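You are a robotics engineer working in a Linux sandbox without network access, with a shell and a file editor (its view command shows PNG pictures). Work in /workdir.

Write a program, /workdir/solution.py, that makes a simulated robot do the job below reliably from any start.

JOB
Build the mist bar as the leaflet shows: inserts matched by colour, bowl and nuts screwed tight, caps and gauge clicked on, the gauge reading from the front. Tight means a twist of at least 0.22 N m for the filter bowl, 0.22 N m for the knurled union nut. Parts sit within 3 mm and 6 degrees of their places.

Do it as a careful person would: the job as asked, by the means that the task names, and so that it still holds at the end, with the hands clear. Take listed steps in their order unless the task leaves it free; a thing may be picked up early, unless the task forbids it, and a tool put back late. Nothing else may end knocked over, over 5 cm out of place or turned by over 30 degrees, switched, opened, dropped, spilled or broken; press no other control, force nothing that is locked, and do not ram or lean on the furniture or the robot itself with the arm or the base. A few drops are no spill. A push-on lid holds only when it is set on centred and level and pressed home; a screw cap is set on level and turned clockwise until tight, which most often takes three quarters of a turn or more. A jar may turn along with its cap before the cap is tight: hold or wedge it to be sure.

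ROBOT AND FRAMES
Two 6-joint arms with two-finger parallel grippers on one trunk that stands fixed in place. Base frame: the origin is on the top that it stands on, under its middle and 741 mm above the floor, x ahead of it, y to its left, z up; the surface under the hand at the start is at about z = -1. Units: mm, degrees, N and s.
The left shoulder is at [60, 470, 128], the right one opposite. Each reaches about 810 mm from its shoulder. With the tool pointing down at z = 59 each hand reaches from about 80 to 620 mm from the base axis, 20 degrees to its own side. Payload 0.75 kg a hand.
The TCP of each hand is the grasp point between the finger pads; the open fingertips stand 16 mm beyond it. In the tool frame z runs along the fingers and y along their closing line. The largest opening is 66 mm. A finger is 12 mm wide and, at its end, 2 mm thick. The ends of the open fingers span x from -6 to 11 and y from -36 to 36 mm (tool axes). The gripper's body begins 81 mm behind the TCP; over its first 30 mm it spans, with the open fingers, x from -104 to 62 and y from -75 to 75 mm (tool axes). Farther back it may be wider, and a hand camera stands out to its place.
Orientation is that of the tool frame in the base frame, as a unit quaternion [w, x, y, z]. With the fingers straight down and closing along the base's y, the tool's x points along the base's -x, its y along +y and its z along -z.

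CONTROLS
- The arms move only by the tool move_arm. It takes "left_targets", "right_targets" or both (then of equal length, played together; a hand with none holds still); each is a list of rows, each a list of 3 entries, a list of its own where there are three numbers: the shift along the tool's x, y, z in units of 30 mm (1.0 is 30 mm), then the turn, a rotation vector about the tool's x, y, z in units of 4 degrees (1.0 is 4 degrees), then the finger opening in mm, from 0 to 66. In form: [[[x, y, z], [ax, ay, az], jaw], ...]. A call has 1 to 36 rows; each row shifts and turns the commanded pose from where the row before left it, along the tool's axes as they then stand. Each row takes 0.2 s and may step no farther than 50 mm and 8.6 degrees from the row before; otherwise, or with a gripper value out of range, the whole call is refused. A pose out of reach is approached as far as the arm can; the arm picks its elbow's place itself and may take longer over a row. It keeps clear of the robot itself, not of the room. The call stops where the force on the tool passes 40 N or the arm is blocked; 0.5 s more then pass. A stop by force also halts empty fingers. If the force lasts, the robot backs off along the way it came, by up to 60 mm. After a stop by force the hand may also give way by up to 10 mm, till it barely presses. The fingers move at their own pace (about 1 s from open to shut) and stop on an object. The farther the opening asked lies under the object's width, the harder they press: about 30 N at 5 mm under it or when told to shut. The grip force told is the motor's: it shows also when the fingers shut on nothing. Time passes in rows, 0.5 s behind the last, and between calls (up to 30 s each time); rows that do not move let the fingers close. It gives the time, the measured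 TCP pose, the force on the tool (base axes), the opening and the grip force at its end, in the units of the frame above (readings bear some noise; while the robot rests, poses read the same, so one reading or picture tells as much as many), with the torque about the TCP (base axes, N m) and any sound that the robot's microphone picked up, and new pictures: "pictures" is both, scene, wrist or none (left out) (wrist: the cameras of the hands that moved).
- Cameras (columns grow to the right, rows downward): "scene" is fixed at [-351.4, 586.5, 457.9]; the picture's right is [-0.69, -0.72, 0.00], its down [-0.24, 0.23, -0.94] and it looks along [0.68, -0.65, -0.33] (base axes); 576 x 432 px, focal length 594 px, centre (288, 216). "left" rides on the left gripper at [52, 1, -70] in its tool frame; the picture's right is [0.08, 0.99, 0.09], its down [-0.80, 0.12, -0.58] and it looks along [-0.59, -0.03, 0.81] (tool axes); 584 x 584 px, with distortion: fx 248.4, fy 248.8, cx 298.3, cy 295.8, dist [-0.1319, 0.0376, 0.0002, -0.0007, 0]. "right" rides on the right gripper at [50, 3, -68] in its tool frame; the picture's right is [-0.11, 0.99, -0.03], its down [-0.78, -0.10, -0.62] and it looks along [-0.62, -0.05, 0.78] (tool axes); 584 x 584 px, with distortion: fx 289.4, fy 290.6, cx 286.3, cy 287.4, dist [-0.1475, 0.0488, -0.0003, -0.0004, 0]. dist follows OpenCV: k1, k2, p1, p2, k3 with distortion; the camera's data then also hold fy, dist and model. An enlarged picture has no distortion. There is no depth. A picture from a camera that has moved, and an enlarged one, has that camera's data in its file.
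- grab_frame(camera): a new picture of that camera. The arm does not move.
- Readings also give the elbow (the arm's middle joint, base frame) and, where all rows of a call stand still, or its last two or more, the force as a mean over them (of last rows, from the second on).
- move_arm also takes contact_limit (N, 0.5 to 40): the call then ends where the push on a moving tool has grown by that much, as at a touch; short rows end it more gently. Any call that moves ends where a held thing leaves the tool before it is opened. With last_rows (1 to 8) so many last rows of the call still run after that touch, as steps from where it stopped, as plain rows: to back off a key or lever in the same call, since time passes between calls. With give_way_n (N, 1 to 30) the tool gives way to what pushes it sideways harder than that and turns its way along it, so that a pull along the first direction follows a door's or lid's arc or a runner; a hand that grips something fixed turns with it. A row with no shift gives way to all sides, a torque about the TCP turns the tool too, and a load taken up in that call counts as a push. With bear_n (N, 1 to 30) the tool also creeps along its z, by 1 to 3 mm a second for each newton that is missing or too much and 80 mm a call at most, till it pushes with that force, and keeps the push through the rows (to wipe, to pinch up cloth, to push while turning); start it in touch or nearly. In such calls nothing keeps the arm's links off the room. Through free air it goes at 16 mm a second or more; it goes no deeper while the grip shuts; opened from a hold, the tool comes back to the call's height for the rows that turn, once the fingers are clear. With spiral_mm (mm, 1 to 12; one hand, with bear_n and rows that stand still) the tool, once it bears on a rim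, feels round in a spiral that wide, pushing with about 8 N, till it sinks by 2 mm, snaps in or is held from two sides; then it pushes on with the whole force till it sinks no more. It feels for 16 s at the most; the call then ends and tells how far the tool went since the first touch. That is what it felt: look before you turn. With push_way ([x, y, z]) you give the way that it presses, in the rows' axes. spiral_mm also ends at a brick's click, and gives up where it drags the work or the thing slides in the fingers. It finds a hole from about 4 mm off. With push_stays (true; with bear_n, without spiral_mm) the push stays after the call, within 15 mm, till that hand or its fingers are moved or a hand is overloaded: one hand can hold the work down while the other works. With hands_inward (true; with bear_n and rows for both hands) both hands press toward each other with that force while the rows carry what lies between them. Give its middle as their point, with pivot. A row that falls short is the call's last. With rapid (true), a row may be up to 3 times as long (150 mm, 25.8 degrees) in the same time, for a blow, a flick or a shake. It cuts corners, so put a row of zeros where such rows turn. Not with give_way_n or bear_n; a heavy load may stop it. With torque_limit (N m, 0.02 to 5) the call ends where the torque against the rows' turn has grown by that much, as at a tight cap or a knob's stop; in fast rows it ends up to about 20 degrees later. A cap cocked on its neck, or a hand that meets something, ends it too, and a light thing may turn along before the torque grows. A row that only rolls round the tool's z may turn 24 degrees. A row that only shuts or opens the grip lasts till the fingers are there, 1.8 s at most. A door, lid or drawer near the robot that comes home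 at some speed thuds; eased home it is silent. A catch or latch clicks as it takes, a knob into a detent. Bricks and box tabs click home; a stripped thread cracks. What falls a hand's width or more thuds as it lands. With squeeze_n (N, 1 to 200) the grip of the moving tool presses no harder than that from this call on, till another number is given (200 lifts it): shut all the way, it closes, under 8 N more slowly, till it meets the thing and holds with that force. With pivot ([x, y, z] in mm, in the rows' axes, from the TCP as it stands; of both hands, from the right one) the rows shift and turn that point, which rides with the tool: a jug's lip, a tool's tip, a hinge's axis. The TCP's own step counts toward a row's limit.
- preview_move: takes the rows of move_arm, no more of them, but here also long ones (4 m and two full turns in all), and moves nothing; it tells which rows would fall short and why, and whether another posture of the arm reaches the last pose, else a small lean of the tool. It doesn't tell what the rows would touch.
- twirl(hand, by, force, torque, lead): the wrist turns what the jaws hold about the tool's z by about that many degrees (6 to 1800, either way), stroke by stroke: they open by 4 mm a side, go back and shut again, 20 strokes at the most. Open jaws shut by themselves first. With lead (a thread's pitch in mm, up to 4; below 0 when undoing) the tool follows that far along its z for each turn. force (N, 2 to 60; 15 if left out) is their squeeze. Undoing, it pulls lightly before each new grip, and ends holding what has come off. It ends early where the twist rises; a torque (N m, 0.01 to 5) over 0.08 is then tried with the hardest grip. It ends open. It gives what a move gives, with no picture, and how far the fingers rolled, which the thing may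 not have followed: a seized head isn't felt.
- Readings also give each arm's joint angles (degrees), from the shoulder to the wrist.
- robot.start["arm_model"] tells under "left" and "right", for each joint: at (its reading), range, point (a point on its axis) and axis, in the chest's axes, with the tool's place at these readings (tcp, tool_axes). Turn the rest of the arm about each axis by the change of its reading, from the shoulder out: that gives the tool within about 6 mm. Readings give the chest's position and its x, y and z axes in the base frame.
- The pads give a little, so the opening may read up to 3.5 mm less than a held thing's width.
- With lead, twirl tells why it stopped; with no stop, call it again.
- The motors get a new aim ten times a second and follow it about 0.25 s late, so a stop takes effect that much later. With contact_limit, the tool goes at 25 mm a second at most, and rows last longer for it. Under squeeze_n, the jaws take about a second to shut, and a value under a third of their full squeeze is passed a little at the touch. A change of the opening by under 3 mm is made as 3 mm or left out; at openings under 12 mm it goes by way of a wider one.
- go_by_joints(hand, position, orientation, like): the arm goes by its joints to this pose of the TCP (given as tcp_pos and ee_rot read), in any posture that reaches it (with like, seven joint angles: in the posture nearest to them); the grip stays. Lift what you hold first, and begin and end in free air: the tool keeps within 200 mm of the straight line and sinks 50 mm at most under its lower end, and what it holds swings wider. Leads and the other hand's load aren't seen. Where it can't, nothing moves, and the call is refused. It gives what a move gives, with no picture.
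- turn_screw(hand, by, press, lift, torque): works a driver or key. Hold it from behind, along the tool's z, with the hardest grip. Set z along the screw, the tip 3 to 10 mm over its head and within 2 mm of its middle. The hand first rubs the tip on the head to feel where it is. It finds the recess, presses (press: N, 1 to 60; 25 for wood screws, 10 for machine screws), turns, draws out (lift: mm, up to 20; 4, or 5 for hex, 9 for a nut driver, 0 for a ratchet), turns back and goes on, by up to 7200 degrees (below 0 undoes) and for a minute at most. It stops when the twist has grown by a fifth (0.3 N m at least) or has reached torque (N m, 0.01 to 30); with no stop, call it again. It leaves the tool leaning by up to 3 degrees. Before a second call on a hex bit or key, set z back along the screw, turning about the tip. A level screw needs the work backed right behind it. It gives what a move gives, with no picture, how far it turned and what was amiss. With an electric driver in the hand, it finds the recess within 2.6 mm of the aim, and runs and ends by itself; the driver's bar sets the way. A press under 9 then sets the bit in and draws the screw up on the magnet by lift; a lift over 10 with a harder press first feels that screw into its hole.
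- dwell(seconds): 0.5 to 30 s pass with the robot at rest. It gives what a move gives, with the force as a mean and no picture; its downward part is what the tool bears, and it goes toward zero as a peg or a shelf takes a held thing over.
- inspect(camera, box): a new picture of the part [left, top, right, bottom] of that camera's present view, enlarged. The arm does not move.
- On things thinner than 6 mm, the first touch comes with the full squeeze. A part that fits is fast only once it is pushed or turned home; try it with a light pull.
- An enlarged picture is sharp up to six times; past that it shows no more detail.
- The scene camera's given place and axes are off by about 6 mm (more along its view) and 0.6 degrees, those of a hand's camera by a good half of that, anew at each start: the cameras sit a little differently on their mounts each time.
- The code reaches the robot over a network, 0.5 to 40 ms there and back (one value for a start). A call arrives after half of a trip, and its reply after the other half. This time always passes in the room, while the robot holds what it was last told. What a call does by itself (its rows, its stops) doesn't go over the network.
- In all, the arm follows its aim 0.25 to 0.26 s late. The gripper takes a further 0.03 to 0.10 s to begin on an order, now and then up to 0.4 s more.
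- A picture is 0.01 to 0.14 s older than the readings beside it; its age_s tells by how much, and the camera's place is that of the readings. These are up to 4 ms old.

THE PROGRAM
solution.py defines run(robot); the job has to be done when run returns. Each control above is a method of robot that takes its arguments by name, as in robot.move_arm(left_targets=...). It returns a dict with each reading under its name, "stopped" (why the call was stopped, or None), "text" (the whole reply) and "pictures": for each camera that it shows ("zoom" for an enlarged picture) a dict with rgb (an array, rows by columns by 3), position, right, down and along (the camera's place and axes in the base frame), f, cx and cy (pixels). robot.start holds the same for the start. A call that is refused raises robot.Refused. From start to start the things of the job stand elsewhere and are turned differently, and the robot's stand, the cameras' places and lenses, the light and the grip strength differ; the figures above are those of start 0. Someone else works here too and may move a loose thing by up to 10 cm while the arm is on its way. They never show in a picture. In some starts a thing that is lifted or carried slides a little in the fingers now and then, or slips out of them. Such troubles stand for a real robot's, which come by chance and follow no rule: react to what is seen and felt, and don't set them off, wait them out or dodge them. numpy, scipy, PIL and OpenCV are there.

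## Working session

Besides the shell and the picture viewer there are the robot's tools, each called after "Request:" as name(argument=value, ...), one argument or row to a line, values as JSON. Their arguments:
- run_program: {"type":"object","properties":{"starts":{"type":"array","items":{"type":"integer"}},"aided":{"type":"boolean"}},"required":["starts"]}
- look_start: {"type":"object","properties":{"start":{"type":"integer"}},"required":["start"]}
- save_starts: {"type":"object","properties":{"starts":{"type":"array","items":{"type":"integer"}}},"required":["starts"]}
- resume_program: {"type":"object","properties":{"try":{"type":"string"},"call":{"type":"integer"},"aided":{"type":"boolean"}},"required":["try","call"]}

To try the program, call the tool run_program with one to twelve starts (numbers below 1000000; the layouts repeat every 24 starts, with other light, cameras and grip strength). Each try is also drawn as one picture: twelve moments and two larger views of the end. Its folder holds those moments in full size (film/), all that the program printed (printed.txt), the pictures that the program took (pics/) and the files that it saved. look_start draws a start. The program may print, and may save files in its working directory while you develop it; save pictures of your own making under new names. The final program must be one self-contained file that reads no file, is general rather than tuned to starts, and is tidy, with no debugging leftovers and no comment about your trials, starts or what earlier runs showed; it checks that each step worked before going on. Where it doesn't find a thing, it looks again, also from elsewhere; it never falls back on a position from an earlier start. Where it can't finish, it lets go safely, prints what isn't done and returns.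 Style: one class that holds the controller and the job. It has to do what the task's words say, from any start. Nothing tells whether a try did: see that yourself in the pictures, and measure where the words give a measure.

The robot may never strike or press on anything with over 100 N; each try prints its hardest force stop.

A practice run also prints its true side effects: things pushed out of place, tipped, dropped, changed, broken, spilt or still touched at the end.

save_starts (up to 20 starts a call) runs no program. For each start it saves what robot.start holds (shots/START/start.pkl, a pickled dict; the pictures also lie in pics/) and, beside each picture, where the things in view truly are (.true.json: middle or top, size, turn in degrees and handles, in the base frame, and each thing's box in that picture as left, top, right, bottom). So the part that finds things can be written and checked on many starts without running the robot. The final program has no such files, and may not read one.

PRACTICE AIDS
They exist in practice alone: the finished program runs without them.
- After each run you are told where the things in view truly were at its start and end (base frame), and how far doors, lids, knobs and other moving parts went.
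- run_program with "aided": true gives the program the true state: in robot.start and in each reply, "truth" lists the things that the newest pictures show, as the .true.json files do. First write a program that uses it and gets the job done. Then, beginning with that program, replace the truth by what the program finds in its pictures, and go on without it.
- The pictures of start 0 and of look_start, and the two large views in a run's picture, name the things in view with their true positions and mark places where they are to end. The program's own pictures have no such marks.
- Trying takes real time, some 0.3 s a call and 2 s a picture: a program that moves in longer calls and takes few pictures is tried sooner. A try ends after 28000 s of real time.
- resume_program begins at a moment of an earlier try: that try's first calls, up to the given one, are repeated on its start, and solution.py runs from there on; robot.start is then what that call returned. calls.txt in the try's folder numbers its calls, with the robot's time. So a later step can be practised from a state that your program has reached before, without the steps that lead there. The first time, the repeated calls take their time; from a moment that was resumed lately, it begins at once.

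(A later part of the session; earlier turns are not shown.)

```bash
cd /workdir && wc -l src/* && ls runs | tail -5
```

```text
    60 src/00_head.py
    19 src/05_shapes.py
    44 src/07_bench.py
   111 src/10_math.py
    84 src/20_shape.py
   229 src/30_motion.py
   124 src/40_calib.py
   132 src/50_outline.py
   271 src/60_search.py
   193 src/70_plan.py
   415 src/80_handle.py
   136 src/90_job.py
  1818 total
043_start26
043_start27
043_start28
043_start29
043_start38
```

```bash
cd /workdir && cat src/00_head* src/05_shapes* src/07_bench* src/10_math* src/20_shape*
```

```text
"""Builds the mist bar of the leaflet with two soft arms and their hand cameras.

The arms first calibrate themselves from overlapping pictures of the bench. Every part is a
body of revolution: it is spotted by colour, located by fitting its outline to the pictures,
measured again between the fingers, fitted, and checked in place before the next one is taken.
Lengths are in mm and angles in radians unless a name says otherwise.
"""
from collections import Counter
from functools import lru_cache
from itertools import combinations, permutations, product
from types import SimpleNamespace as Record

import cv2
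import numpy as np
from scipy.linalg import block_diag
from scipy.sparse import coo_matrix
from scipy.sparse.csgraph import connected_components, dijkstra
from scipy.spatial import Delaunay, cKDTree
from scipy.spatial.transform import Rotation

cv2.setNumThreads(1)

DEG = np.pi / 180
UP = np.array([0.0, 0.0, 1.0])
HANDS = ("left", "right")

# The arms: link lengths, the bend built into the upper arm, and the joints with their ranges and stiffness.
UPPER_ARM, FOREARM, WRIST_TO_TCP, ELBOW_CRANK = 305.85, 300.0, 199.7, 11.227 * DEG
JOINTS = [0, 1, 3, 4, 5, 6]
JOINT_LOW = np.array([-170, -95, 24, -120, 14, -170]) * DEG
JOINT_HIGH = np.array([170, 67, 170, 120, 123, 170]) * DEG
STIFFNESS = np.array([250, 250, 320, 100, 100, 100]) * 1000.0
# How far friction keeps each joint behind its aim, and how the shoulder's friction and droop grow with its burden.
FRICTION = np.array([0.15, 0.7, 0.45, 0.12, 0.21, 0.09]) * DEG
BURDEN_FRICTION, BURDEN_DROOP = 0.47 * DEG, 0.8 * DEG
# Expected size of the calibration terms: joint offsets, sag, camera shift and camera turn.
CALIBRATION_SPREAD = np.r_[np.array([1, 1, 1, 2, 2, 2, .3, .3, .6, .6]) * DEG, [3.5] * 3, [0.3 * DEG] * 3]

# Views from above everything on the bench: bearing (toward the other arm), radius, and in degrees
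# the hand's roll, its lean outward and its lean sideways.
TRAVEL_HEIGHT = 335.0
SURVEY = [(-20, 330, 0, 0, 0), (5, 250, 120, 0, 0), (15, 470, -25, 18, 0), (30, 380, -110, 0, 15),
          (40, 300, 20, -10, -15), (48, 520, 0, 22, 0), (60, 440, 100, 5, 0), (70, 400, -50, 0, -12),
          (78, 470, 10, 12, 10), (95, 250, 40, 0, 0), (125, 260, -20, 8, 0)]

# A finger in sections along the tool's z: its back and front (x), and its inner and outer face beyond the opening.
FINGER = [(16, -0.5, 9, 0, 1.5), (0, -7, 13, 1.3, 8), (-20, -15, 17, 3, 17), (-37, -22, 21, 4.5, 24),
          (-55, -27, 30, 6, 27)]
# The point between the pads at which parts are held, and the middle between the fingertips.
PINCH, FINGERTIPS = (3.5, 0, 12), (4, 0, 16)
# The rest of the hand, as boxes in the tool frame.
HAND_BOXES = [((-35, -75, -112), (33, 75, -80)), ((-112, -24, -140), (-35, 24, -92)), ((33, -10, -93), (62, 10, -70)),
              ((-35, -30, -220), (25, 30, -110))]
HAND_CORNERS = np.array([list(product(*zip(*box))) for box in HAND_BOXES])
# The robot's own parts on the bench, as profiles: the base of each arm, and that of the leaning mast between them.
ARM_BASE = [(120, 0), (110, 12), (70, 12), (70, 60), (55, 62), (50, 220)]
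MAST_BASE, MAST_LEAN = [(56, 0), (54, 56), (43, 58), (43, 112), (22, 114)], 0.4
SPINS = np.arange(36) * 10 * DEG
# Half the cells of a scan across an outline, and the fit's score from which a part counts as seen.
SCAN, SURE = 24, 0.28

# Profiles (radius, height) at nominal size. The bar's necks count their height from the bench.
SHAPES = {
    "seal": [(20.8, 0), (24.4, 0.6), (24.4, 7.3), (20.8, 8), (19.5, 6.7), (19.5, 1.5)],
    "screen": [(12.4, 0.8), (12.4, 8.1), (12.4, 52), (12.4, 59.2), (11.3, 60), (9.3, 58.6), (9.3, 1.4)],
    "bowl": [(20.7, 0), (24, 0), (24, 20), (22.4, 20.3), (22.4, 57), (19.3, 60), (0, 60), (0, 54), (19.5, 54),
             (19.5, 1.5)],
    "insert": [(0, 0), (6.9, 1), (6.9, 12), (10.1, 12), (10.1, 13.9), (5.9, 13.9), (5.9, 26.8), (4.6, 28), (1.7, 28),
               (0, 28)],
    "riser": [(6.3, 0), (10.2, 1.1), (10.2, 3.1), (8.4, 3.9), (8.4, 58.5), (5, 60), (4.95, 68.8), (3.9, 70), (2.2, 70),
              (0, 70), (0, 18), (6.3, 18)],
    "nut": [(11.5, 1), (15.2, 0), (15.3, 20), (8.9, 20), (8.9, 14.6), (11.5, 14)],
    "cap": [(5.3, 0), (9, 0), (9, 15.9), (4, 20.9), (2.2, 20.9), (0, 20.9), (0, 10.6), (5.3, 10.6)],
    "gauge": [(0, 0), (4.9, 1), (4.9, 12), (8, 12), (8, 20), (20, 20), (20, 36.5), (18, 38), (2, 38), (0, 38)],
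    "filter": [(0, 35), (25, 35), (25, 47.9), (19, 49), (18.8, 68.4), (15.3, 69), (14.2, 67.7), (14.2, 50), (9, 50),
               (9, 72.8), (7, 75), (0, 75)],
    "socket": [(5.3, 45), (10.9, 44.7), (10.9, 62.3), (10.3, 63), (6.8, 63), (5.3, 61.3)],
    "port": [(7.2, 45), (15.9, 45), (15.9, 46.5), (10.9, 47), (11, 62.7), (8.2, 63), (7.2, 61.9)],
}

# The tilts in degrees at which a part can rest, the height at which it shows best when it stands, and its tones.
RESTS = {"seal": (0,), "screen": (0, 90), "bowl": (0, 88, 180), "insert": (0, 74, 108), "riser": (0, 92),
         "nut": (0, 90, 180), "cap": (0, 90), "gauge": (0, 52, 90, 180)}
TELLTALE = {"seal": 7, "screen": 58, "bowl": 40, "insert": 15, "riser": 52, "nut": 17, "cap": 15, "gauge": 37}
TONES = {"seal": ["red"], "screen": ["white"], "bowl": ["blue"], "insert": ["blue", "red", "green"],
         "riser": ["white"] * 3, "nut": ["dark"] * 3, "cap": ["yellow"] * 3, "gauge": ["white"]}

# The bar, with x from the filter toward the outlets and its front toward -y: its necks, and boxes that hold it.
NECKS = [("filter", 0), ("socket", 67.5), ("port", 129.5), ("port", 191), ("port", 252.5)]
BAR_BOXES = [((-27, -18, 0), (277, 18, 45)), ((-60, -11, 12), (292, 11, 36)), ((28, -39, 0), (46, 39, 6)),
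             ((213, -39, 0), (231, 39, 6)), ((28, -21, 0), (46, 21, 48)), ((213, -21, 0), (231, 21, 48))]
BOARD_SIZES, BOARD_TOP, HOLDER_TOP = [(220, 190), (170, 170)], 10.0, 19.0

# The plan of the bench on which pictures are compared: the size of a cell, its corner and its cells along x and y.
CELL, PLAN_CORNER, PLAN_SIZE = 2.5, np.array([-350.0, -750.0]), (480, 600)

# How a part is held and fitted. pinch: the grip's height over its foot; aside: the grip's distance from its axis;
# meets: the heights of its foot where it passes onto something; seat: that height at the end, and tight: after
# screwing; squeeze and push: forces in N; pad: the opening with which the fingertips can press on its top.
HANDLING = {
    "seal": Record(pinch=8.6, aside=21.95, width=4.9, squeeze=15, meets=[69], seat=49, tight=None, push=20, pad=41),
    "screen": Record(pinch=42, aside=0, width=24.4, squeeze=15, meets=[75], seat=50, tight=None, push=12, pad=20),
    "bowl": Record(pinch=40, aside=0, width=44.8, squeeze=200, meets=[110, 69], seat=63.5, tight=56.6, push=3, pad=0),
    "insert": Record(pinch=20.5, aside=0, width=11.8, squeeze=25, meets=[63], seat=51.5, tight=None, push=8, pad=0),
    "riser": Record(pinch=40, aside=0, width=16.8, squeeze=25, meets=[79], seat=65, tight=None, push=8, pad=0),
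    "nut": Record(pinch=10.5, aside=0, width=30.8, squeeze=200, meets=[135, 110], seat=60, tight=54.3, push=3, pad=24),
    "cap": Record(pinch=7.5, aside=0, width=18, squeeze=200, meets=[135], seat=124.2, tight=None, push=10, pad=0),
    "gauge": Record(pinch=28, aside=0, width=40, squeeze=200, meets=[63], seat=52, tight=None, push=14, pad=34),
}
# Two parts are let go above their seats: the seal is pressed down from there, and a nut slides down by itself.
RELEASE = {"seal": 66.5, "nut": 80}
GENTLE = 3
CLICKING = ("cap", "gauge")
PITCH = 2.0
TIGHT_TORQUE = 0.22
# Seen from above, the needle at rest points this far from the bar's x when the gauge reads from the front.
NEEDLE = -135 * DEG
# The angles in degrees between the hand and a part's axis: for fitting it, and for turning it over on the bench.
FITTING_TILTS = [0, 10, -10, 20, -20]
TURNING_TILTS = [38, -38, 48, -48, 60, -60, 90, -90, 135, -135]
# Sideways steps with which a part that catches on an edge is tried again.
NUDGES = np.array([(0, 0, 0), (0, 0, 0), (1, 0, 0), (-0.5, 0.9, 0), (-0.5, -0.9, 0), (-1.7, 0, 0), (0.9, 1.5, 0),
                   (0.9, -1.5, 0)])


def unit(v):
    v = np.asarray(v, float)
    return v / (np.linalg.norm(v, axis=-1, keepdims=True) + 1e-12)


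def turn(vector):
    """Rotation matrix of a rotation vector."""
    return cv2.Rodrigues(np.asarray(vector, float))[0]


def turn_of(matrix):
    """Rotation vector of a rotation matrix."""
    return Rotation.from_matrix(matrix[:3, :3]).as_rotvec()


def about_z(angle):
    c, s = np.cos(angle), np.sin(angle)
    return np.array([[c, -s, 0], [s, c, 0], [0, 0, 1]])


def about_y(angle):
    c, s = np.cos(angle), np.sin(angle)
    return np.array([[c, 0, s], [0, 1, 0], [-s, 0, c]])


def frame(rotation=np.eye(3), origin=(0, 0, 0)):
    pose = np.eye(4)
    pose[:3, :3], pose[:3, 3] = rotation, origin
    return pose


def inverse(pose):
    return frame(pose[:3, :3].T, -pose[:3, :3].T @ pose[:3, 3])


def carried(pose, points):
    """Points given in a frame, expressed in that frame's parent."""
    return np.asarray(points, float) @ pose[:3, :3].T + pose[:3, 3]


def shifted(pose, shift):
    return frame(pose[:3, :3], pose[:3, 3] + shift)


def angle_between(a, b):
    return np.arccos(np.clip(np.dot(unit(a), unit(b)), -1, 1))


def wrapped(angle):
    return (angle + np.pi) % (2 * np.pi) - np.pi


def arm_chain(shoulder, q):
    """Tool pose, and a point on and the direction of each joint's axis."""
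    waist = about_z(q[0])
    elbow = shoulder + waist @ about_y(q[1] + ELBOW_CRANK)[:, 2] * UPPER_ARM
    forearm = waist @ about_y(q[1] + q[2]) @ about_z(q[3])
    wrist = elbow + forearm[:, 2] * FOREARM
    tool = forearm @ about_y(q[4]) @ about_z(q[5])
    points = np.array([shoulder, shoulder, elbow, wrist, wrist, wrist])
    axes = np.array([UP, waist[:, 1], waist[:, 1], forearm[:, 2], forearm[:, 1], tool[:, 2]])
    return frame(tool, wrist + tool[:, 2] * WRIST_TO_TCP), points, axes


def arm_jacobian(shoulder, q, point):
    _, points, axes = arm_chain(shoulder, q)
    return np.vstack([np.cross(axes, point - points).T, axes.T])


def arm_joints(shoulder, pose):
    """Elbow-up joint angles for a tool pose; a pose out of reach gives a straight elbow."""
    x, y, z = pose[:3, 3] - pose[:3, 2] * WRIST_TO_TCP - shoulder
    cosine = (x * x + y * y + z * z - UPPER_ARM ** 2 - FOREARM ** 2) / (2 * UPPER_ARM * FOREARM)
    bend = np.arccos(min(1.0, max(-1.0, cosine)))
    upper = np.arctan2(np.hypot(x, y), z) - np.arctan2(FOREARM * np.sin(bend), UPPER_ARM + FOREARM * np.cos(bend))
    waist = np.arctan2(y, x)
    wrist = (about_z(waist) @ about_y(upper + bend)).T @ pose[:3, :3]
    return np.array([waist, upper - ELBOW_CRANK, bend + ELBOW_CRANK, np.arctan2(wrist[1, 2], wrist[0, 2]),
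                     np.arccos(min(1.0, max(-1.0, wrist[2, 2]))), np.arctan2(wrist[2, 1], -wrist[2, 0])])


def project(view, points):
    """Pixel places of points in a view."""
    local = (np.asarray(points, float) - view.pose[:3, 3]) @ view.pose[:3, :3]
    return local[..., :2] / np.maximum(local[..., 2:], 1.0) * view.focal + view.centre


def rays(view, pixels):
    """Unit directions of the rays through pixels."""
    flat = (np.asarray(pixels, float) - view.centre) / view.focal
    return unit(np.concatenate([flat, np.ones_like(flat[..., :1])], -1)) @ view.pose[:3, :3].T


def on_level(view, pixels, height):
    """Where the rays through pixels meet a level plane."""
    ray = rays(view, pixels)
    return view.pose[:3, 3] + ray * (height - view.pose[2, 3]) / np.minimum(ray[..., 2:], -0.02)


def crossing(origins, directions):
    """The point nearest to several rays."""
    across = np.eye(3) - directions[:, :, None] * directions[:, None, :]
    return np.linalg.solve(across.sum(0) + 1e-9 * np.eye(3), np.einsum("nij,nj->i", across, origins))


def freedoms(shift, twist=(0, 0, 0), growth=0.0, axes=np.eye(3)):
    """Rows for a fit, from the expected shifts along and turns about some axes."""
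    sizes = np.r_[shift, twist, growth]
    return np.diag(sizes)[sizes > 0] @ block_diag(axes[:3, :3].T, axes[:3, :3].T, 1)


@lru_cache(None)
def distance_map(kind):
    """Signed distance from a shape's surface, by height (from -20) and radius, eight cells to the mm."""
    solid = np.zeros((960, 400), np.uint8)
    cv2.fillPoly(solid, [((np.array(SHAPES[kind]) + (0, 20)) * 8).round().astype(np.int32)], 1)
    return (cv2.distanceTransform(1 - solid, cv2.DIST_L2, 5) - cv2.distanceTransform(solid, cv2.DIST_L2, 5)) / 8


def circle(radius, height, angles):
    return np.stack(np.broadcast_arrays(radius * np.cos(angles), radius * np.sin(angles), height), -1)


def box_corners(low, high):
    return np.array(list(product(*zip(low, high))), float)


def box_surface(low, high, spacing):
    marks = [np.linspace(a, b, int((b - a) / spacing) + 2) for a, b in zip(low, high)]
    points = np.stack(np.meshgrid(*marks), -1).reshape(-1, 3)
    return points[((points == low) | (points == high)).any(1)]


def lathe(profile, spacing):
    """Points on the surface that a profile of radii and heights sweeps."""
    corners = np.array(profile, float)
    marks = np.vstack([np.linspace(a, b, int(np.linalg.norm(b - a) / spacing) + 2)[1:]
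                       for a, b in zip(corners[:-1], corners[1:])])
    return np.vstack([circle(r, z, np.linspace(0, 2 * np.pi, int(6.3 * r / spacing) + 2)[1:]) for r, z in marks])


@lru_cache(None)
def skin(kind):
    return lathe(SHAPES[kind] + SHAPES[kind][:1], 4.5)


def finger_corners(jaw, side):
    """The corners of each section of a finger, in the tool frame."""
    return np.array([[(x, side * (jaw / 2 + y), z) for x in (back - 0.5, front + 0.5) for y in (inner, outer)]
                     for z, back, front, inner, outer in FINGER])


def tone_of(tone, rgb):
    """How well, from 0 to 1, each pixel of a plan shows a tone. White, yellow and dark count against the surroundings."""
    red, green, blue = cv2.split(rgb.astype(np.float32))

    def standing_out(values, size):
        return cv2.morphologyEx(cv2.blur(values, (2, 2)), cv2.MORPH_TOPHAT, np.ones((size, size), np.uint8))

    measure, low, high = {
        "red": (lambda: (red - green - 0.6 * np.abs(green - blue)) / (red + 40), 0.13, 0.3),
        "green": (lambda: (green - np.maximum(red, blue)) / (green + 40), 0.06, 0.22),
        "blue": (lambda: (np.minimum(blue, 2 * green) - red) / (blue + 40), 0.17, 0.36),
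        "pale": (lambda: red, 125, 170),
        "white": (lambda: standing_out(np.log(np.minimum(blue, 1.2 * red) + 20), 21), 0.25, 0.65),
        "yellow": (lambda: standing_out(np.minimum(red, green) - blue - np.maximum(0, red - green), 13), 10, 50),
        "dark": (lambda: standing_out(-np.log(np.maximum(np.maximum(red, green), blue) + 20), 21), 0.1, 0.8),
    }[tone]
    return np.clip((measure() - low) / (high - low), 0, 1)


def stencil(kind, scale, tilt, yaw):
    """A filter that answers to a part's shape on the plan: its inside less the band around it."""
    radii, heights = np.array(SHAPES[kind]).T * scale
    x, y = np.meshgrid(*[np.arange(-22, 23) * CELL] * 2)
    if abs(np.cos(tilt)) > 0.5:
        outside = np.hypot(x, y) - radii.max()
        if radii.min() > 0:
            outside = np.maximum(outside, radii.min() - 1 - np.hypot(x, y))
        inside = outside < 0
    else:
        along, across = x * np.cos(yaw) + y * np.sin(yaw), y * np.cos(yaw) - x * np.sin(yaw)
        outside = np.maximum(np.abs(along) - heights.max() / 2, np.abs(across) - 0.9 * radii.max())
        inside = (outside < 0) & (np.abs(along) >= (21 * scale if kind == "screen" else 0))
    band = (outside > 2) & (outside < 10)
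    return (inside / inside.sum() - 0.8 * band / band.sum()).astype(np.float32)


def peaks(values, count, least):
    """Rows and columns of the highest local peaks."""
    rows, columns = np.nonzero((values >= cv2.dilate(values, np.ones((13, 13)))) & (values > least))
    order = np.argsort(-values[rows, columns])[:count]
    return list(zip(rows[order], columns[order]))
```

```bash
cd /workdir && cat src/30_motion* src/40_calib*
```

```text
class MistBarBuilder:
    """The controller of the two arms and the job that it does."""

    def __init__(self, robot):
        self.robot = robot
        self.reading = robot.start
        self.arms = {hand: self.describe_arm(hand) for hand in HANDS}
        self.forget_aims()
        self.survey_views = []
        self.matches = {}
        self.landmarks = np.zeros((0, 3))
        self.table = 0.0
        self.scale = 1.0
        self.necks, self.boards, self.fixtures = [], [], []
        self.parts = [Record(kind=kind, tone=tone, pose=None, neck=None, stuck=False)
                      for kind in TONES for tone in TONES[kind]]
        self.misses, self.clicked = [], False
        self.in_reach = self.on_boards = np.ones(PLAN_SIZE[::-1], bool)
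        self.dice = np.random.default_rng(0).standard_normal((2000, 7))

    # ------------------------------------------------------------------ arms

    def describe_arm(self, hand):
        start = self.robot.start
        model, picture = start["arm_model"][hand], start["pictures"][hand]
        mirror = np.sign(model["axis"][0][2])
        shoulder = np.round(np.add(model["point"][1], start["chest position"]))
        arm = Record(name=hand, shoulder=shoulder, side=np.sign(shoulder[1]), lens=picture, jaw=66.0, load=None,
                     grip=None, signs=np.array([mirror, 1, 1, mirror, 1, mirror]),
                     terms=np.zeros(len(CALIBRATION_SPREAD)))
        axes = Rotation.from_matrix(np.array([picture["right"], picture["down"], picture["along"]]).T).as_matrix()
        arm.mount = inverse(arm_chain(shoulder, self.joints(arm))[0]) @ frame(axes, picture["position"])
        return arm

    def other(self, arm):
        return self.arms["left" if arm.name == "right" else "right"]

    def joints(self, arm):
        """The motors' angles, made finer than they are read with the help of the read tool pose."""
        q = np.array(self.reading[arm.name + "_joint angles"])[JOINTS] * DEG * arm.signs
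        rotation = Rotation.from_quat(np.roll(self.reading[arm.name + "_ee_rot"], -1)).as_matrix()
        pose = arm_chain(arm.shoulder, q)[0]
        error = np.r_[self.reading[arm.name + "_tcp_pos"] - pose[:3, 3], turn_of(rotation @ pose[:3, :3].T)]
        weight = np.array([1 / 70] * 3 + [1] * 3)
        jacobian = arm_jacobian(arm.shoulder, q, pose[:3, 3]) * weight[:, None]
        return q + np.linalg.solve(jacobian.T @ jacobian + np.eye(6), jacobian.T @ (error * weight))

    @staticmethod
    def joint_error(arm, q):
        """How far the links stand from the motors' angles: fixed offsets and sag under their weight."""
        pose, points, axes = arm_chain(arm.shoulder, q)
        reach = pose[:3, 3] - 110 * pose[:3, 2] - points[1:5]
        lever = (axes[1:5, 0] * reach[:, 1] - axes[1:5, 1] * reach[:, 0]) / 300
        return arm.terms[:6] + np.r_[0, arm.terms[6:10] * lever, 0]

    def tool_at(self, arm, q):
        """The true tool pose at these motor angles."""
        return arm_chain(arm.shoulder, q + self.joint_error(arm, q))[0]

    def tool(self, arm):
        return self.tool_at(arm, self.joints(arm))

    def camera_at(self, arm, q):
        return self.tool_at(arm, q) @ arm.mount @ frame(turn(arm.terms[13:]), arm.terms[10:13])

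    def motors_for(self, arm, pose):
        """Motor angles that truly bring the tool to a pose."""
        q = arm_joints(arm.shoulder, pose)
        return q - self.joint_error(arm, q - arm.terms[:6])

    @staticmethod
    def in_range(q, margin=0.0):
        return bool(np.all(q > JOINT_LOW + margin) and np.all(q < JOINT_HIGH - margin))

    def opening(self, arm):
        return self.reading[arm.name + "_opening"]

    def push_on(self, arm):
        """The upward force on the tool."""
        return self.reading[arm.name + "_force"][2]

    def call(self, control, **arguments):
        reply = getattr(self.robot, control)(**arguments)
        if "clock" in reply:
            self.reading = reply
            self.clicked |= "snap" in str(reply.get("heard"))
        return reply

    @staticmethod
    def burden(arm, q):
        """For each joint, how much more of the arm's weight it bears than with the arm drawn in."""
        lever = np.linalg.norm((carried(arm_chain(arm.shoulder, q)[0], (0, 0, -110)) - arm.shoulder)[:2])
        return np.eye(6)[1] * (lever / 300 - 0.75)

    def friction(self, arm, q):
        return FRICTION + BURDEN_FRICTION * self.burden(arm, q)

    def rows_for(self, arm, aims):
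        """The rows of move_arm that lead from the present aim through these, with steps that are too long split up."""
        poses = [arm_chain(arm.shoulder, q - BURDEN_DROOP * self.burden(arm, q))[0] for q in [arm.aim, *aims]]
        rows = []
        for last, pose in zip(poses, poses[1:]):
            shift, twist = carried(inverse(last), pose[:3, 3]), turn_of(inverse(last) @ pose)
            count = int(max(np.linalg.norm(shift) / 49, np.linalg.norm(twist) / (8.5 * DEG))) + 1
            rows += [[(turn(-twist * k / count) @ shift / count / 30).round(6).tolist(),
                      (twist / count / (4 * DEG)).round(6).tolist(), float(arm.jaw)] for k in range(count)]
        return rows

    def play(self, arm, aims, free=True, **options):
        """Aim the motors at these angles in turn. Returns why the move was stopped, or None.

        In free air each joint ends within its friction of the aim, which keeps the aim's estimate true.
        """
        rows, start, expected = self.rows_for(arm, aims), self.tool(arm), self.joints(arm)
        for first in range(0, len(rows), 36):
            stopped = self.call("move_arm", **{arm.name + "_targets": rows[first:first + 36]}, **options)["stopped"]
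            if stopped:
                self.forget_aims()
                if arm.load and "left the tool" in stopped:
                    self.lose_load(arm)
                return stopped
        for aim in aims:
            band = self.friction(arm, aim)
            expected = np.clip(expected, aim - band, aim + band)
        trust = np.interp(np.linalg.norm(self.tool(arm)[:3, 3] - start[:3, 3]), (0, 100), (0.3, 0.7))
        arm.aim = aims[-1] + free * trust * (self.joints(arm) - expected)
        return None

    def forget_aims(self):
        """At the start and after a stop, the arms are commanded to where they stand."""
        for arm in self.arms.values():
            arm.aim = self.joints(arm) + BURDEN_DROOP * self.burden(arm, self.joints(arm))

    def paced(self, arm, corners, speed):
        """Motor angles, one set a row, along a path in joint space, eased in and out."""
        corners = np.array(corners)
        cost = [0.0]
        for a, b in zip(corners[:-1], corners[1:]):
            middle = (a + b) / 2
            rate = arm_jacobian(arm.shoulder, middle, arm_chain(arm.shoulder, middle)[0][:3, 3]) @ (b - a)
            cost.append(cost[-1] + max(np.linalg.norm(rate[:3]) / speed, np.linalg.norm(rate[3:]) / (7 * DEG),
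                                       np.abs(b - a).max() / (10 * DEG), 1e-6))
        steps = np.r_[0.4, np.ones(max(0, int(np.ceil(cost[-1] - 1.3)))), 0.6, 0.3] if cost[-1] > 0.4 else np.ones(1)
        marks = np.cumsum(steps) / steps.sum() * cost[-1]
        return list(np.array([np.interp(marks, cost, column) for column in corners.T]).T)

    def swing(self, arm, goals, speed=40.0):
        """Move along straight lines in joint space through these motor angles."""
        corners = [self.joints(arm)]
        for goal in goals:
            count = int(np.abs(goal - corners[-1]).max() / (3 * DEG)) + 2
            corners += list(np.linspace(corners[-1], goal, count)[1:])
        self.follow(arm, self.paced(arm, corners, speed) + [goals[-1]])

    def follow(self, arm, path, **options):
        """Move through motor angles, each joint's aim leading by as much as its friction holds it back.
        Returns whether a limit among the options ended the move."""
        last = self.joints(arm)
        lead, aims = arm.aim - last, []
        for q in path:
            band = self.friction(arm, q)
            lead = np.clip(lead + band * (q - last) / (0.08 * DEG), -band, band)
            aims += [q + lead] if aims or len(path) == 1 else [last + lead, q + lead]
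            last = q
        stopped = aims and self.play(arm, aims, **options)
        if stopped and not options:
            raise RuntimeError(f"the {arm.name} arm was stopped")
        return bool(stopped)

    def line(self, arm, start, goal, step):
        """Motor angles along a straight line of the tool, with shorter steps at its end."""
        shift, twist = goal[:3, 3] - start[:3, 3], turn_of(goal[:3, :3] @ start[:3, :3].T)
        count = int(max(np.linalg.norm(shift) / step, np.linalg.norm(twist) / (5 * DEG)))
        marks = np.cumsum(np.r_[np.ones(count), 0.7, 0.4, 0.2])
        return [self.motors_for(arm, frame(turn(twist * part) @ start[:3, :3], start[:3, 3] + shift * part))
                for part in marks / marks[-1]]

    def glide(self, arm, goal, step=15.0):
        self.follow(arm, self.line(arm, self.tool(arm), goal, step))

    def settle(self, arm, goal, point=(0, 0, 0), across=0.6, along=1.5, tries=8):
        """Nudge the joints till a point that rides with the tool is where the goal pose has it.
        Gives up where the arm doesn't follow, rather than lean on what holds it."""
        tolerance, strain = np.array([across, across, along] + [1.2 * DEG] * 3), np.zeros(3)
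        for tries_left in range(tries, -1, -1):
            q, pose = self.joints(arm), self.tool(arm)
            miss = carried(goal, point) - carried(pose, point)
            error = np.r_[miss, turn_of(goal[:3, :3] @ pose[:3, :3].T)] / tolerance
            if max(np.hypot(*error[:2]), *np.abs(error[2:])) < 1:
                return True
            strain += miss * (tries_left < tries)
            if not tries_left or self.push_on(arm) > 22 or np.linalg.norm(strain) > 20:
                return False
            slope = arm_jacobian(arm.shoulder, q, carried(pose, point)) / tolerance[:, None] * DEG
            self.follow(arm, [q + np.linalg.solve(slope.T @ slope + 0.2 * np.eye(6), slope.T @ error) * DEG])

    def set_jaw(self, arm, opening):
        arm.jaw = float(np.clip(opening, 0, 66))
        self.play(arm, [arm.aim] * 3, free=False)

    @staticmethod
    def outlook(arm, bearing, radius, roll, lean, sway, height=TRAVEL_HEIGHT):
        """A tool pose over the bench, given as in SURVEY."""
        heading = about_z(-arm.side * bearing * DEG)
        rotation = heading @ about_y(np.pi - lean * DEG) @ turn([sway * DEG, 0, 0]) @ about_z(-arm.side * roll * DEG)
        return frame(rotation, np.r_[arm.shoulder[:2], height] + heading[:, 0] * radius)

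    # ------------------------------------------------------------------ pictures

    def snap(self, arm, points=None):
        """An enlarged picture of a hand's camera that holds these points, or of all ahead of the fingers."""
        lens, q = arm.lens, self.joints(arm)
        size = np.array(lens["rgb"].shape[1::-1])
        low, high = np.array([-0.85, -1.3]), np.array([0.85, 0.4])
        if points is not None:
            flat = project(Record(pose=self.camera_at(arm, q), focal=1.0, centre=0.0), points)
            low, high = np.clip(flat.min(0), -1.6, 1.6), np.clip(flat.max(0), -1.6, 1.6)
        corners = np.array(list(product(*zip(low, high))))
        square = (corners ** 2).sum(1, keepdims=True)
        pixels = corners * (1 + lens["dist"][0] * square + lens["dist"][1] * square ** 2) * lens["f"]
        pixels += [lens["cx"], lens["cy"]]
        first = np.clip(pixels.min(0), 0, size - 60)
        box = np.r_[first, np.clip(pixels.max(0), first + 60, size)]
        picture = self.call("inspect", camera=arm.name, box=[int(v) for v in box])["pictures"]["zoom"]
        return Record(arm=arm, q=q, pose=self.camera_at(arm, q), tool=self.tool_at(arm, q), jaw=self.opening(arm),
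                      rgb=np.ascontiguousarray(picture["rgb"], np.uint8), focal=float(picture["f"]),
                      centre=np.array([picture["cx"], picture["cy"]]) - 0.5, held=[])

    # ------------------------------------------------------------------ calibration

    @staticmethod
    def find_features(view):
        grey = cv2.cvtColor(view.rgb, cv2.COLOR_RGB2GRAY)
        lit = cv2.erode((cv2.GaussianBlur(grey, (0, 0), 2) > 30).astype(np.uint8), np.ones((9, 9), np.uint8))
        keys, codes = cv2.SIFT_create(1200, contrastThreshold=0.012).detectAndCompute(grey, lit)
        view.spots = np.array([key.pt for key in keys]).reshape(-1, 2) - 0.25
        view.codes = np.sqrt(codes / codes.sum(1, keepdims=True)) if keys else np.zeros((0, 128), np.float32)

    @staticmethod
    def match_features(a, b):
        """Index pairs of features that look alike in two views and like no other."""
        if min(len(a.codes), len(b.codes)) < 10:
            return np.zeros((0, 2), int)
        likeness = a.codes @ b.codes.T
        own, best = np.arange(len(likeness)), likeness.argmax(1)
        top = likeness[own, best]
        mutual = likeness.max(0)[best] <= top
        likeness[own, best] = 0
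        return np.c_[own, best][mutual & (1 - top < 0.6 * (1 - likeness.max(1)))]

    def link_features(self, tolerance):
        """Chain the matches that agree with the views' poses. Returns points and their sightings."""
        views = self.survey_views
        first = np.cumsum([0] + [len(view.spots) for view in views])
        ray = np.vstack([rays(view, view.spots) for view in views])
        flat = np.vstack([(view.spots - view.centre) / view.focal for view in views])
        eye = np.array([view.pose[:3, 3] for view in views])
        links = []
        for (i, j), pairs in self.matches.items():
            pairs = pairs + first[[i, j]]
            normal = unit(np.cross(eye[j] - eye[i], ray[pairs[:, 0]]))
            pairs = pairs[np.abs((normal * ray[pairs[:, 1]]).sum(1)) < tolerance]
            pairs = pairs[np.linalg.norm(flat[pairs[:, 0]] - flat[pairs[:, 1]], axis=1) > 0.02]
            if tolerance > DEG:
                if len(pairs) < 12:
                    continue
                good = cv2.findEssentialMat(flat[pairs[:, 0]], flat[pairs[:, 1]], np.eye(3), cv2.RANSAC,
                                            0.99, 0.004, 100)[1]
                pairs = pairs[good.ravel() > 0] if good is not None and good.sum() >= 12 else pairs[:0]
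            links.append(pairs)
        links = np.vstack(links)
        label = connected_components(coo_matrix((np.ones(len(links)), links.T), (len(ray), len(ray))), False)[1]
        owner = np.repeat(np.arange(len(views)), np.diff(first))
        linked = np.unique(links)
        linked = linked[np.argsort(label[linked], kind="stable")]
        points, sightings = [], []
        for track in np.split(linked, np.flatnonzero(np.diff(label[linked])) + 1):
            if len(set(owner[track])) < len(track) or (ray[track] @ ray[track].T).min() > np.cos(9 * DEG):
                continue
            point = crossing(eye[owner[track]], ray[track])
            agree = (unit(point - eye[owner[track]]) * ray[track]).sum(1).min() > np.cos(1.5 * tolerance)
            if agree and np.linalg.norm(point) < 1500:
                sightings += [(owner[k], len(points), *flat[k]) for k in track]
                points.append(point)
        return np.array(points), np.array(sightings)

    def set_terms(self, terms):
        """Take these calibration terms for both arms and give the survey's camera poses under them."""
        for arm, own in zip(self.arms.values(), terms.reshape(2, -1)):
            arm.terms = own.copy()
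        for view in self.survey_views:
            view.pose, view.tool = self.camera_at(view.arm, view.q), self.tool_at(view.arm, view.q)
        return np.array([view.pose for view in self.survey_views])

    def adjust_bundle(self, points, sightings, blur):
        """Least squares over the calibration terms and the points; blur is the first tolerance in pixels."""
        seen_by, seen = sightings[:, :2].astype(int).T
        spread = np.tile(CALIBRATION_SPREAD, 2)
        terms = np.concatenate([arm.terms for arm in self.arms.values()])
        count, focal = len(self.survey_views), 330.0
        for step in range(14):
            if step % 5 == 0:
                back = np.linalg.inv(self.set_terms(terms))
                nudges = np.array([back @ self.set_terms(terms + nudge) for nudge in np.diag(spread) * 1e-4])
                effect = nudges[:, :, [0, 1, 2, 2, 0, 1], [3, 3, 3, 1, 2, 0]].reshape(len(terms), -1).T / spread * 1e4
            poses = self.set_terms(terms)[seen_by]
            local = np.einsum("nji,nj->ni", poses[:, :3, :3], points[seen] - poses[:, :3, 3])
            depth = np.maximum(local[:, 2:], 20)
            miss = (local[:, :2] / depth - sightings[:, 2:]) * focal
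            error = np.linalg.norm(miss, axis=1)
            tolerance = max(0.7, blur * 0.6 ** step)
            weight = 1 / np.hypot(tolerance, error) / np.hypot(1, error / (3 * tolerance))
            slope = np.concatenate([np.tile(np.eye(2), (len(local), 1, 1)), -(local[:, :2] / depth)[..., None]], 2)
            slope *= (focal * weight / depth[:, 0])[:, None, None]
            by_pose = np.concatenate([-slope, np.cross(slope, local[:, None])], 2)
            by_point = slope @ poses[:, :3, :3].transpose(0, 2, 1)
            miss *= weight[:, None]
            pose_block, pose_pull = np.zeros((count, 6, 6)), np.zeros((count, 6))
            point_block, point_pull = np.tile(1e-4 * np.eye(3), (len(points), 1, 1)), np.zeros((len(points), 3))
            np.add.at(pose_block, seen_by, by_pose.transpose(0, 2, 1) @ by_pose)
            np.add.at(pose_pull, seen_by, np.einsum("nij,ni->nj", by_pose, miss))
            np.add.at(point_block, seen, by_point.transpose(0, 2, 1) @ by_point)
            np.add.at(point_pull, seen, np.einsum("nij,ni->nj", by_point, miss))
            mixed = np.zeros((len(points), 3, count, 6))
            mixed[seen, :, seen_by] = by_point.transpose(0, 2, 1) @ by_pose
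            mixed = (mixed.reshape(-1, 6 * count) @ effect).reshape(len(points), 3, -1)
            ease = np.linalg.inv(point_block)
            eased = (ease @ mixed).reshape(-1, len(terms))
            normal = effect.T @ block_diag(*pose_block) @ effect - mixed.reshape(eased.shape).T @ eased
            pull = effect.T @ pose_pull.ravel() - eased.T @ point_pull.ravel()
            change = -np.linalg.solve(normal + np.diag(25 / spread ** 2), pull + 25 * terms / spread ** 2)
            terms = terms + change
            points = points - np.einsum("nij,nj->ni", ease, point_pull + mixed @ change)
        self.set_terms(terms)
        self.landmarks = points[np.bincount(seen, error < 1.2, len(points)) >= 3]
        return float(np.median(error))

    def calibrate(self):
        """Find the joints' offsets and the cameras' true mounts from the survey's pictures."""
        views = self.survey_views
        rough = not self.matches
        for view in views:
            if not hasattr(view, "codes"):
                self.find_features(view)
        middles = [on_level(view, np.array(view.rgb.shape[1::-1]) / 2, self.table) for view in views]
        for i, j in combinations(range(len(views)), 2):
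            if (i, j) not in self.matches and np.linalg.norm(middles[i] - middles[j]) < 480:
                self.matches[i, j] = self.match_features(views[i], views[j])
        if rough:
            self.adjust_bundle(*self.link_features(10 * DEG), 30.0)
        return self.adjust_bundle(*self.link_features(0.6 * DEG), 3.0)
```

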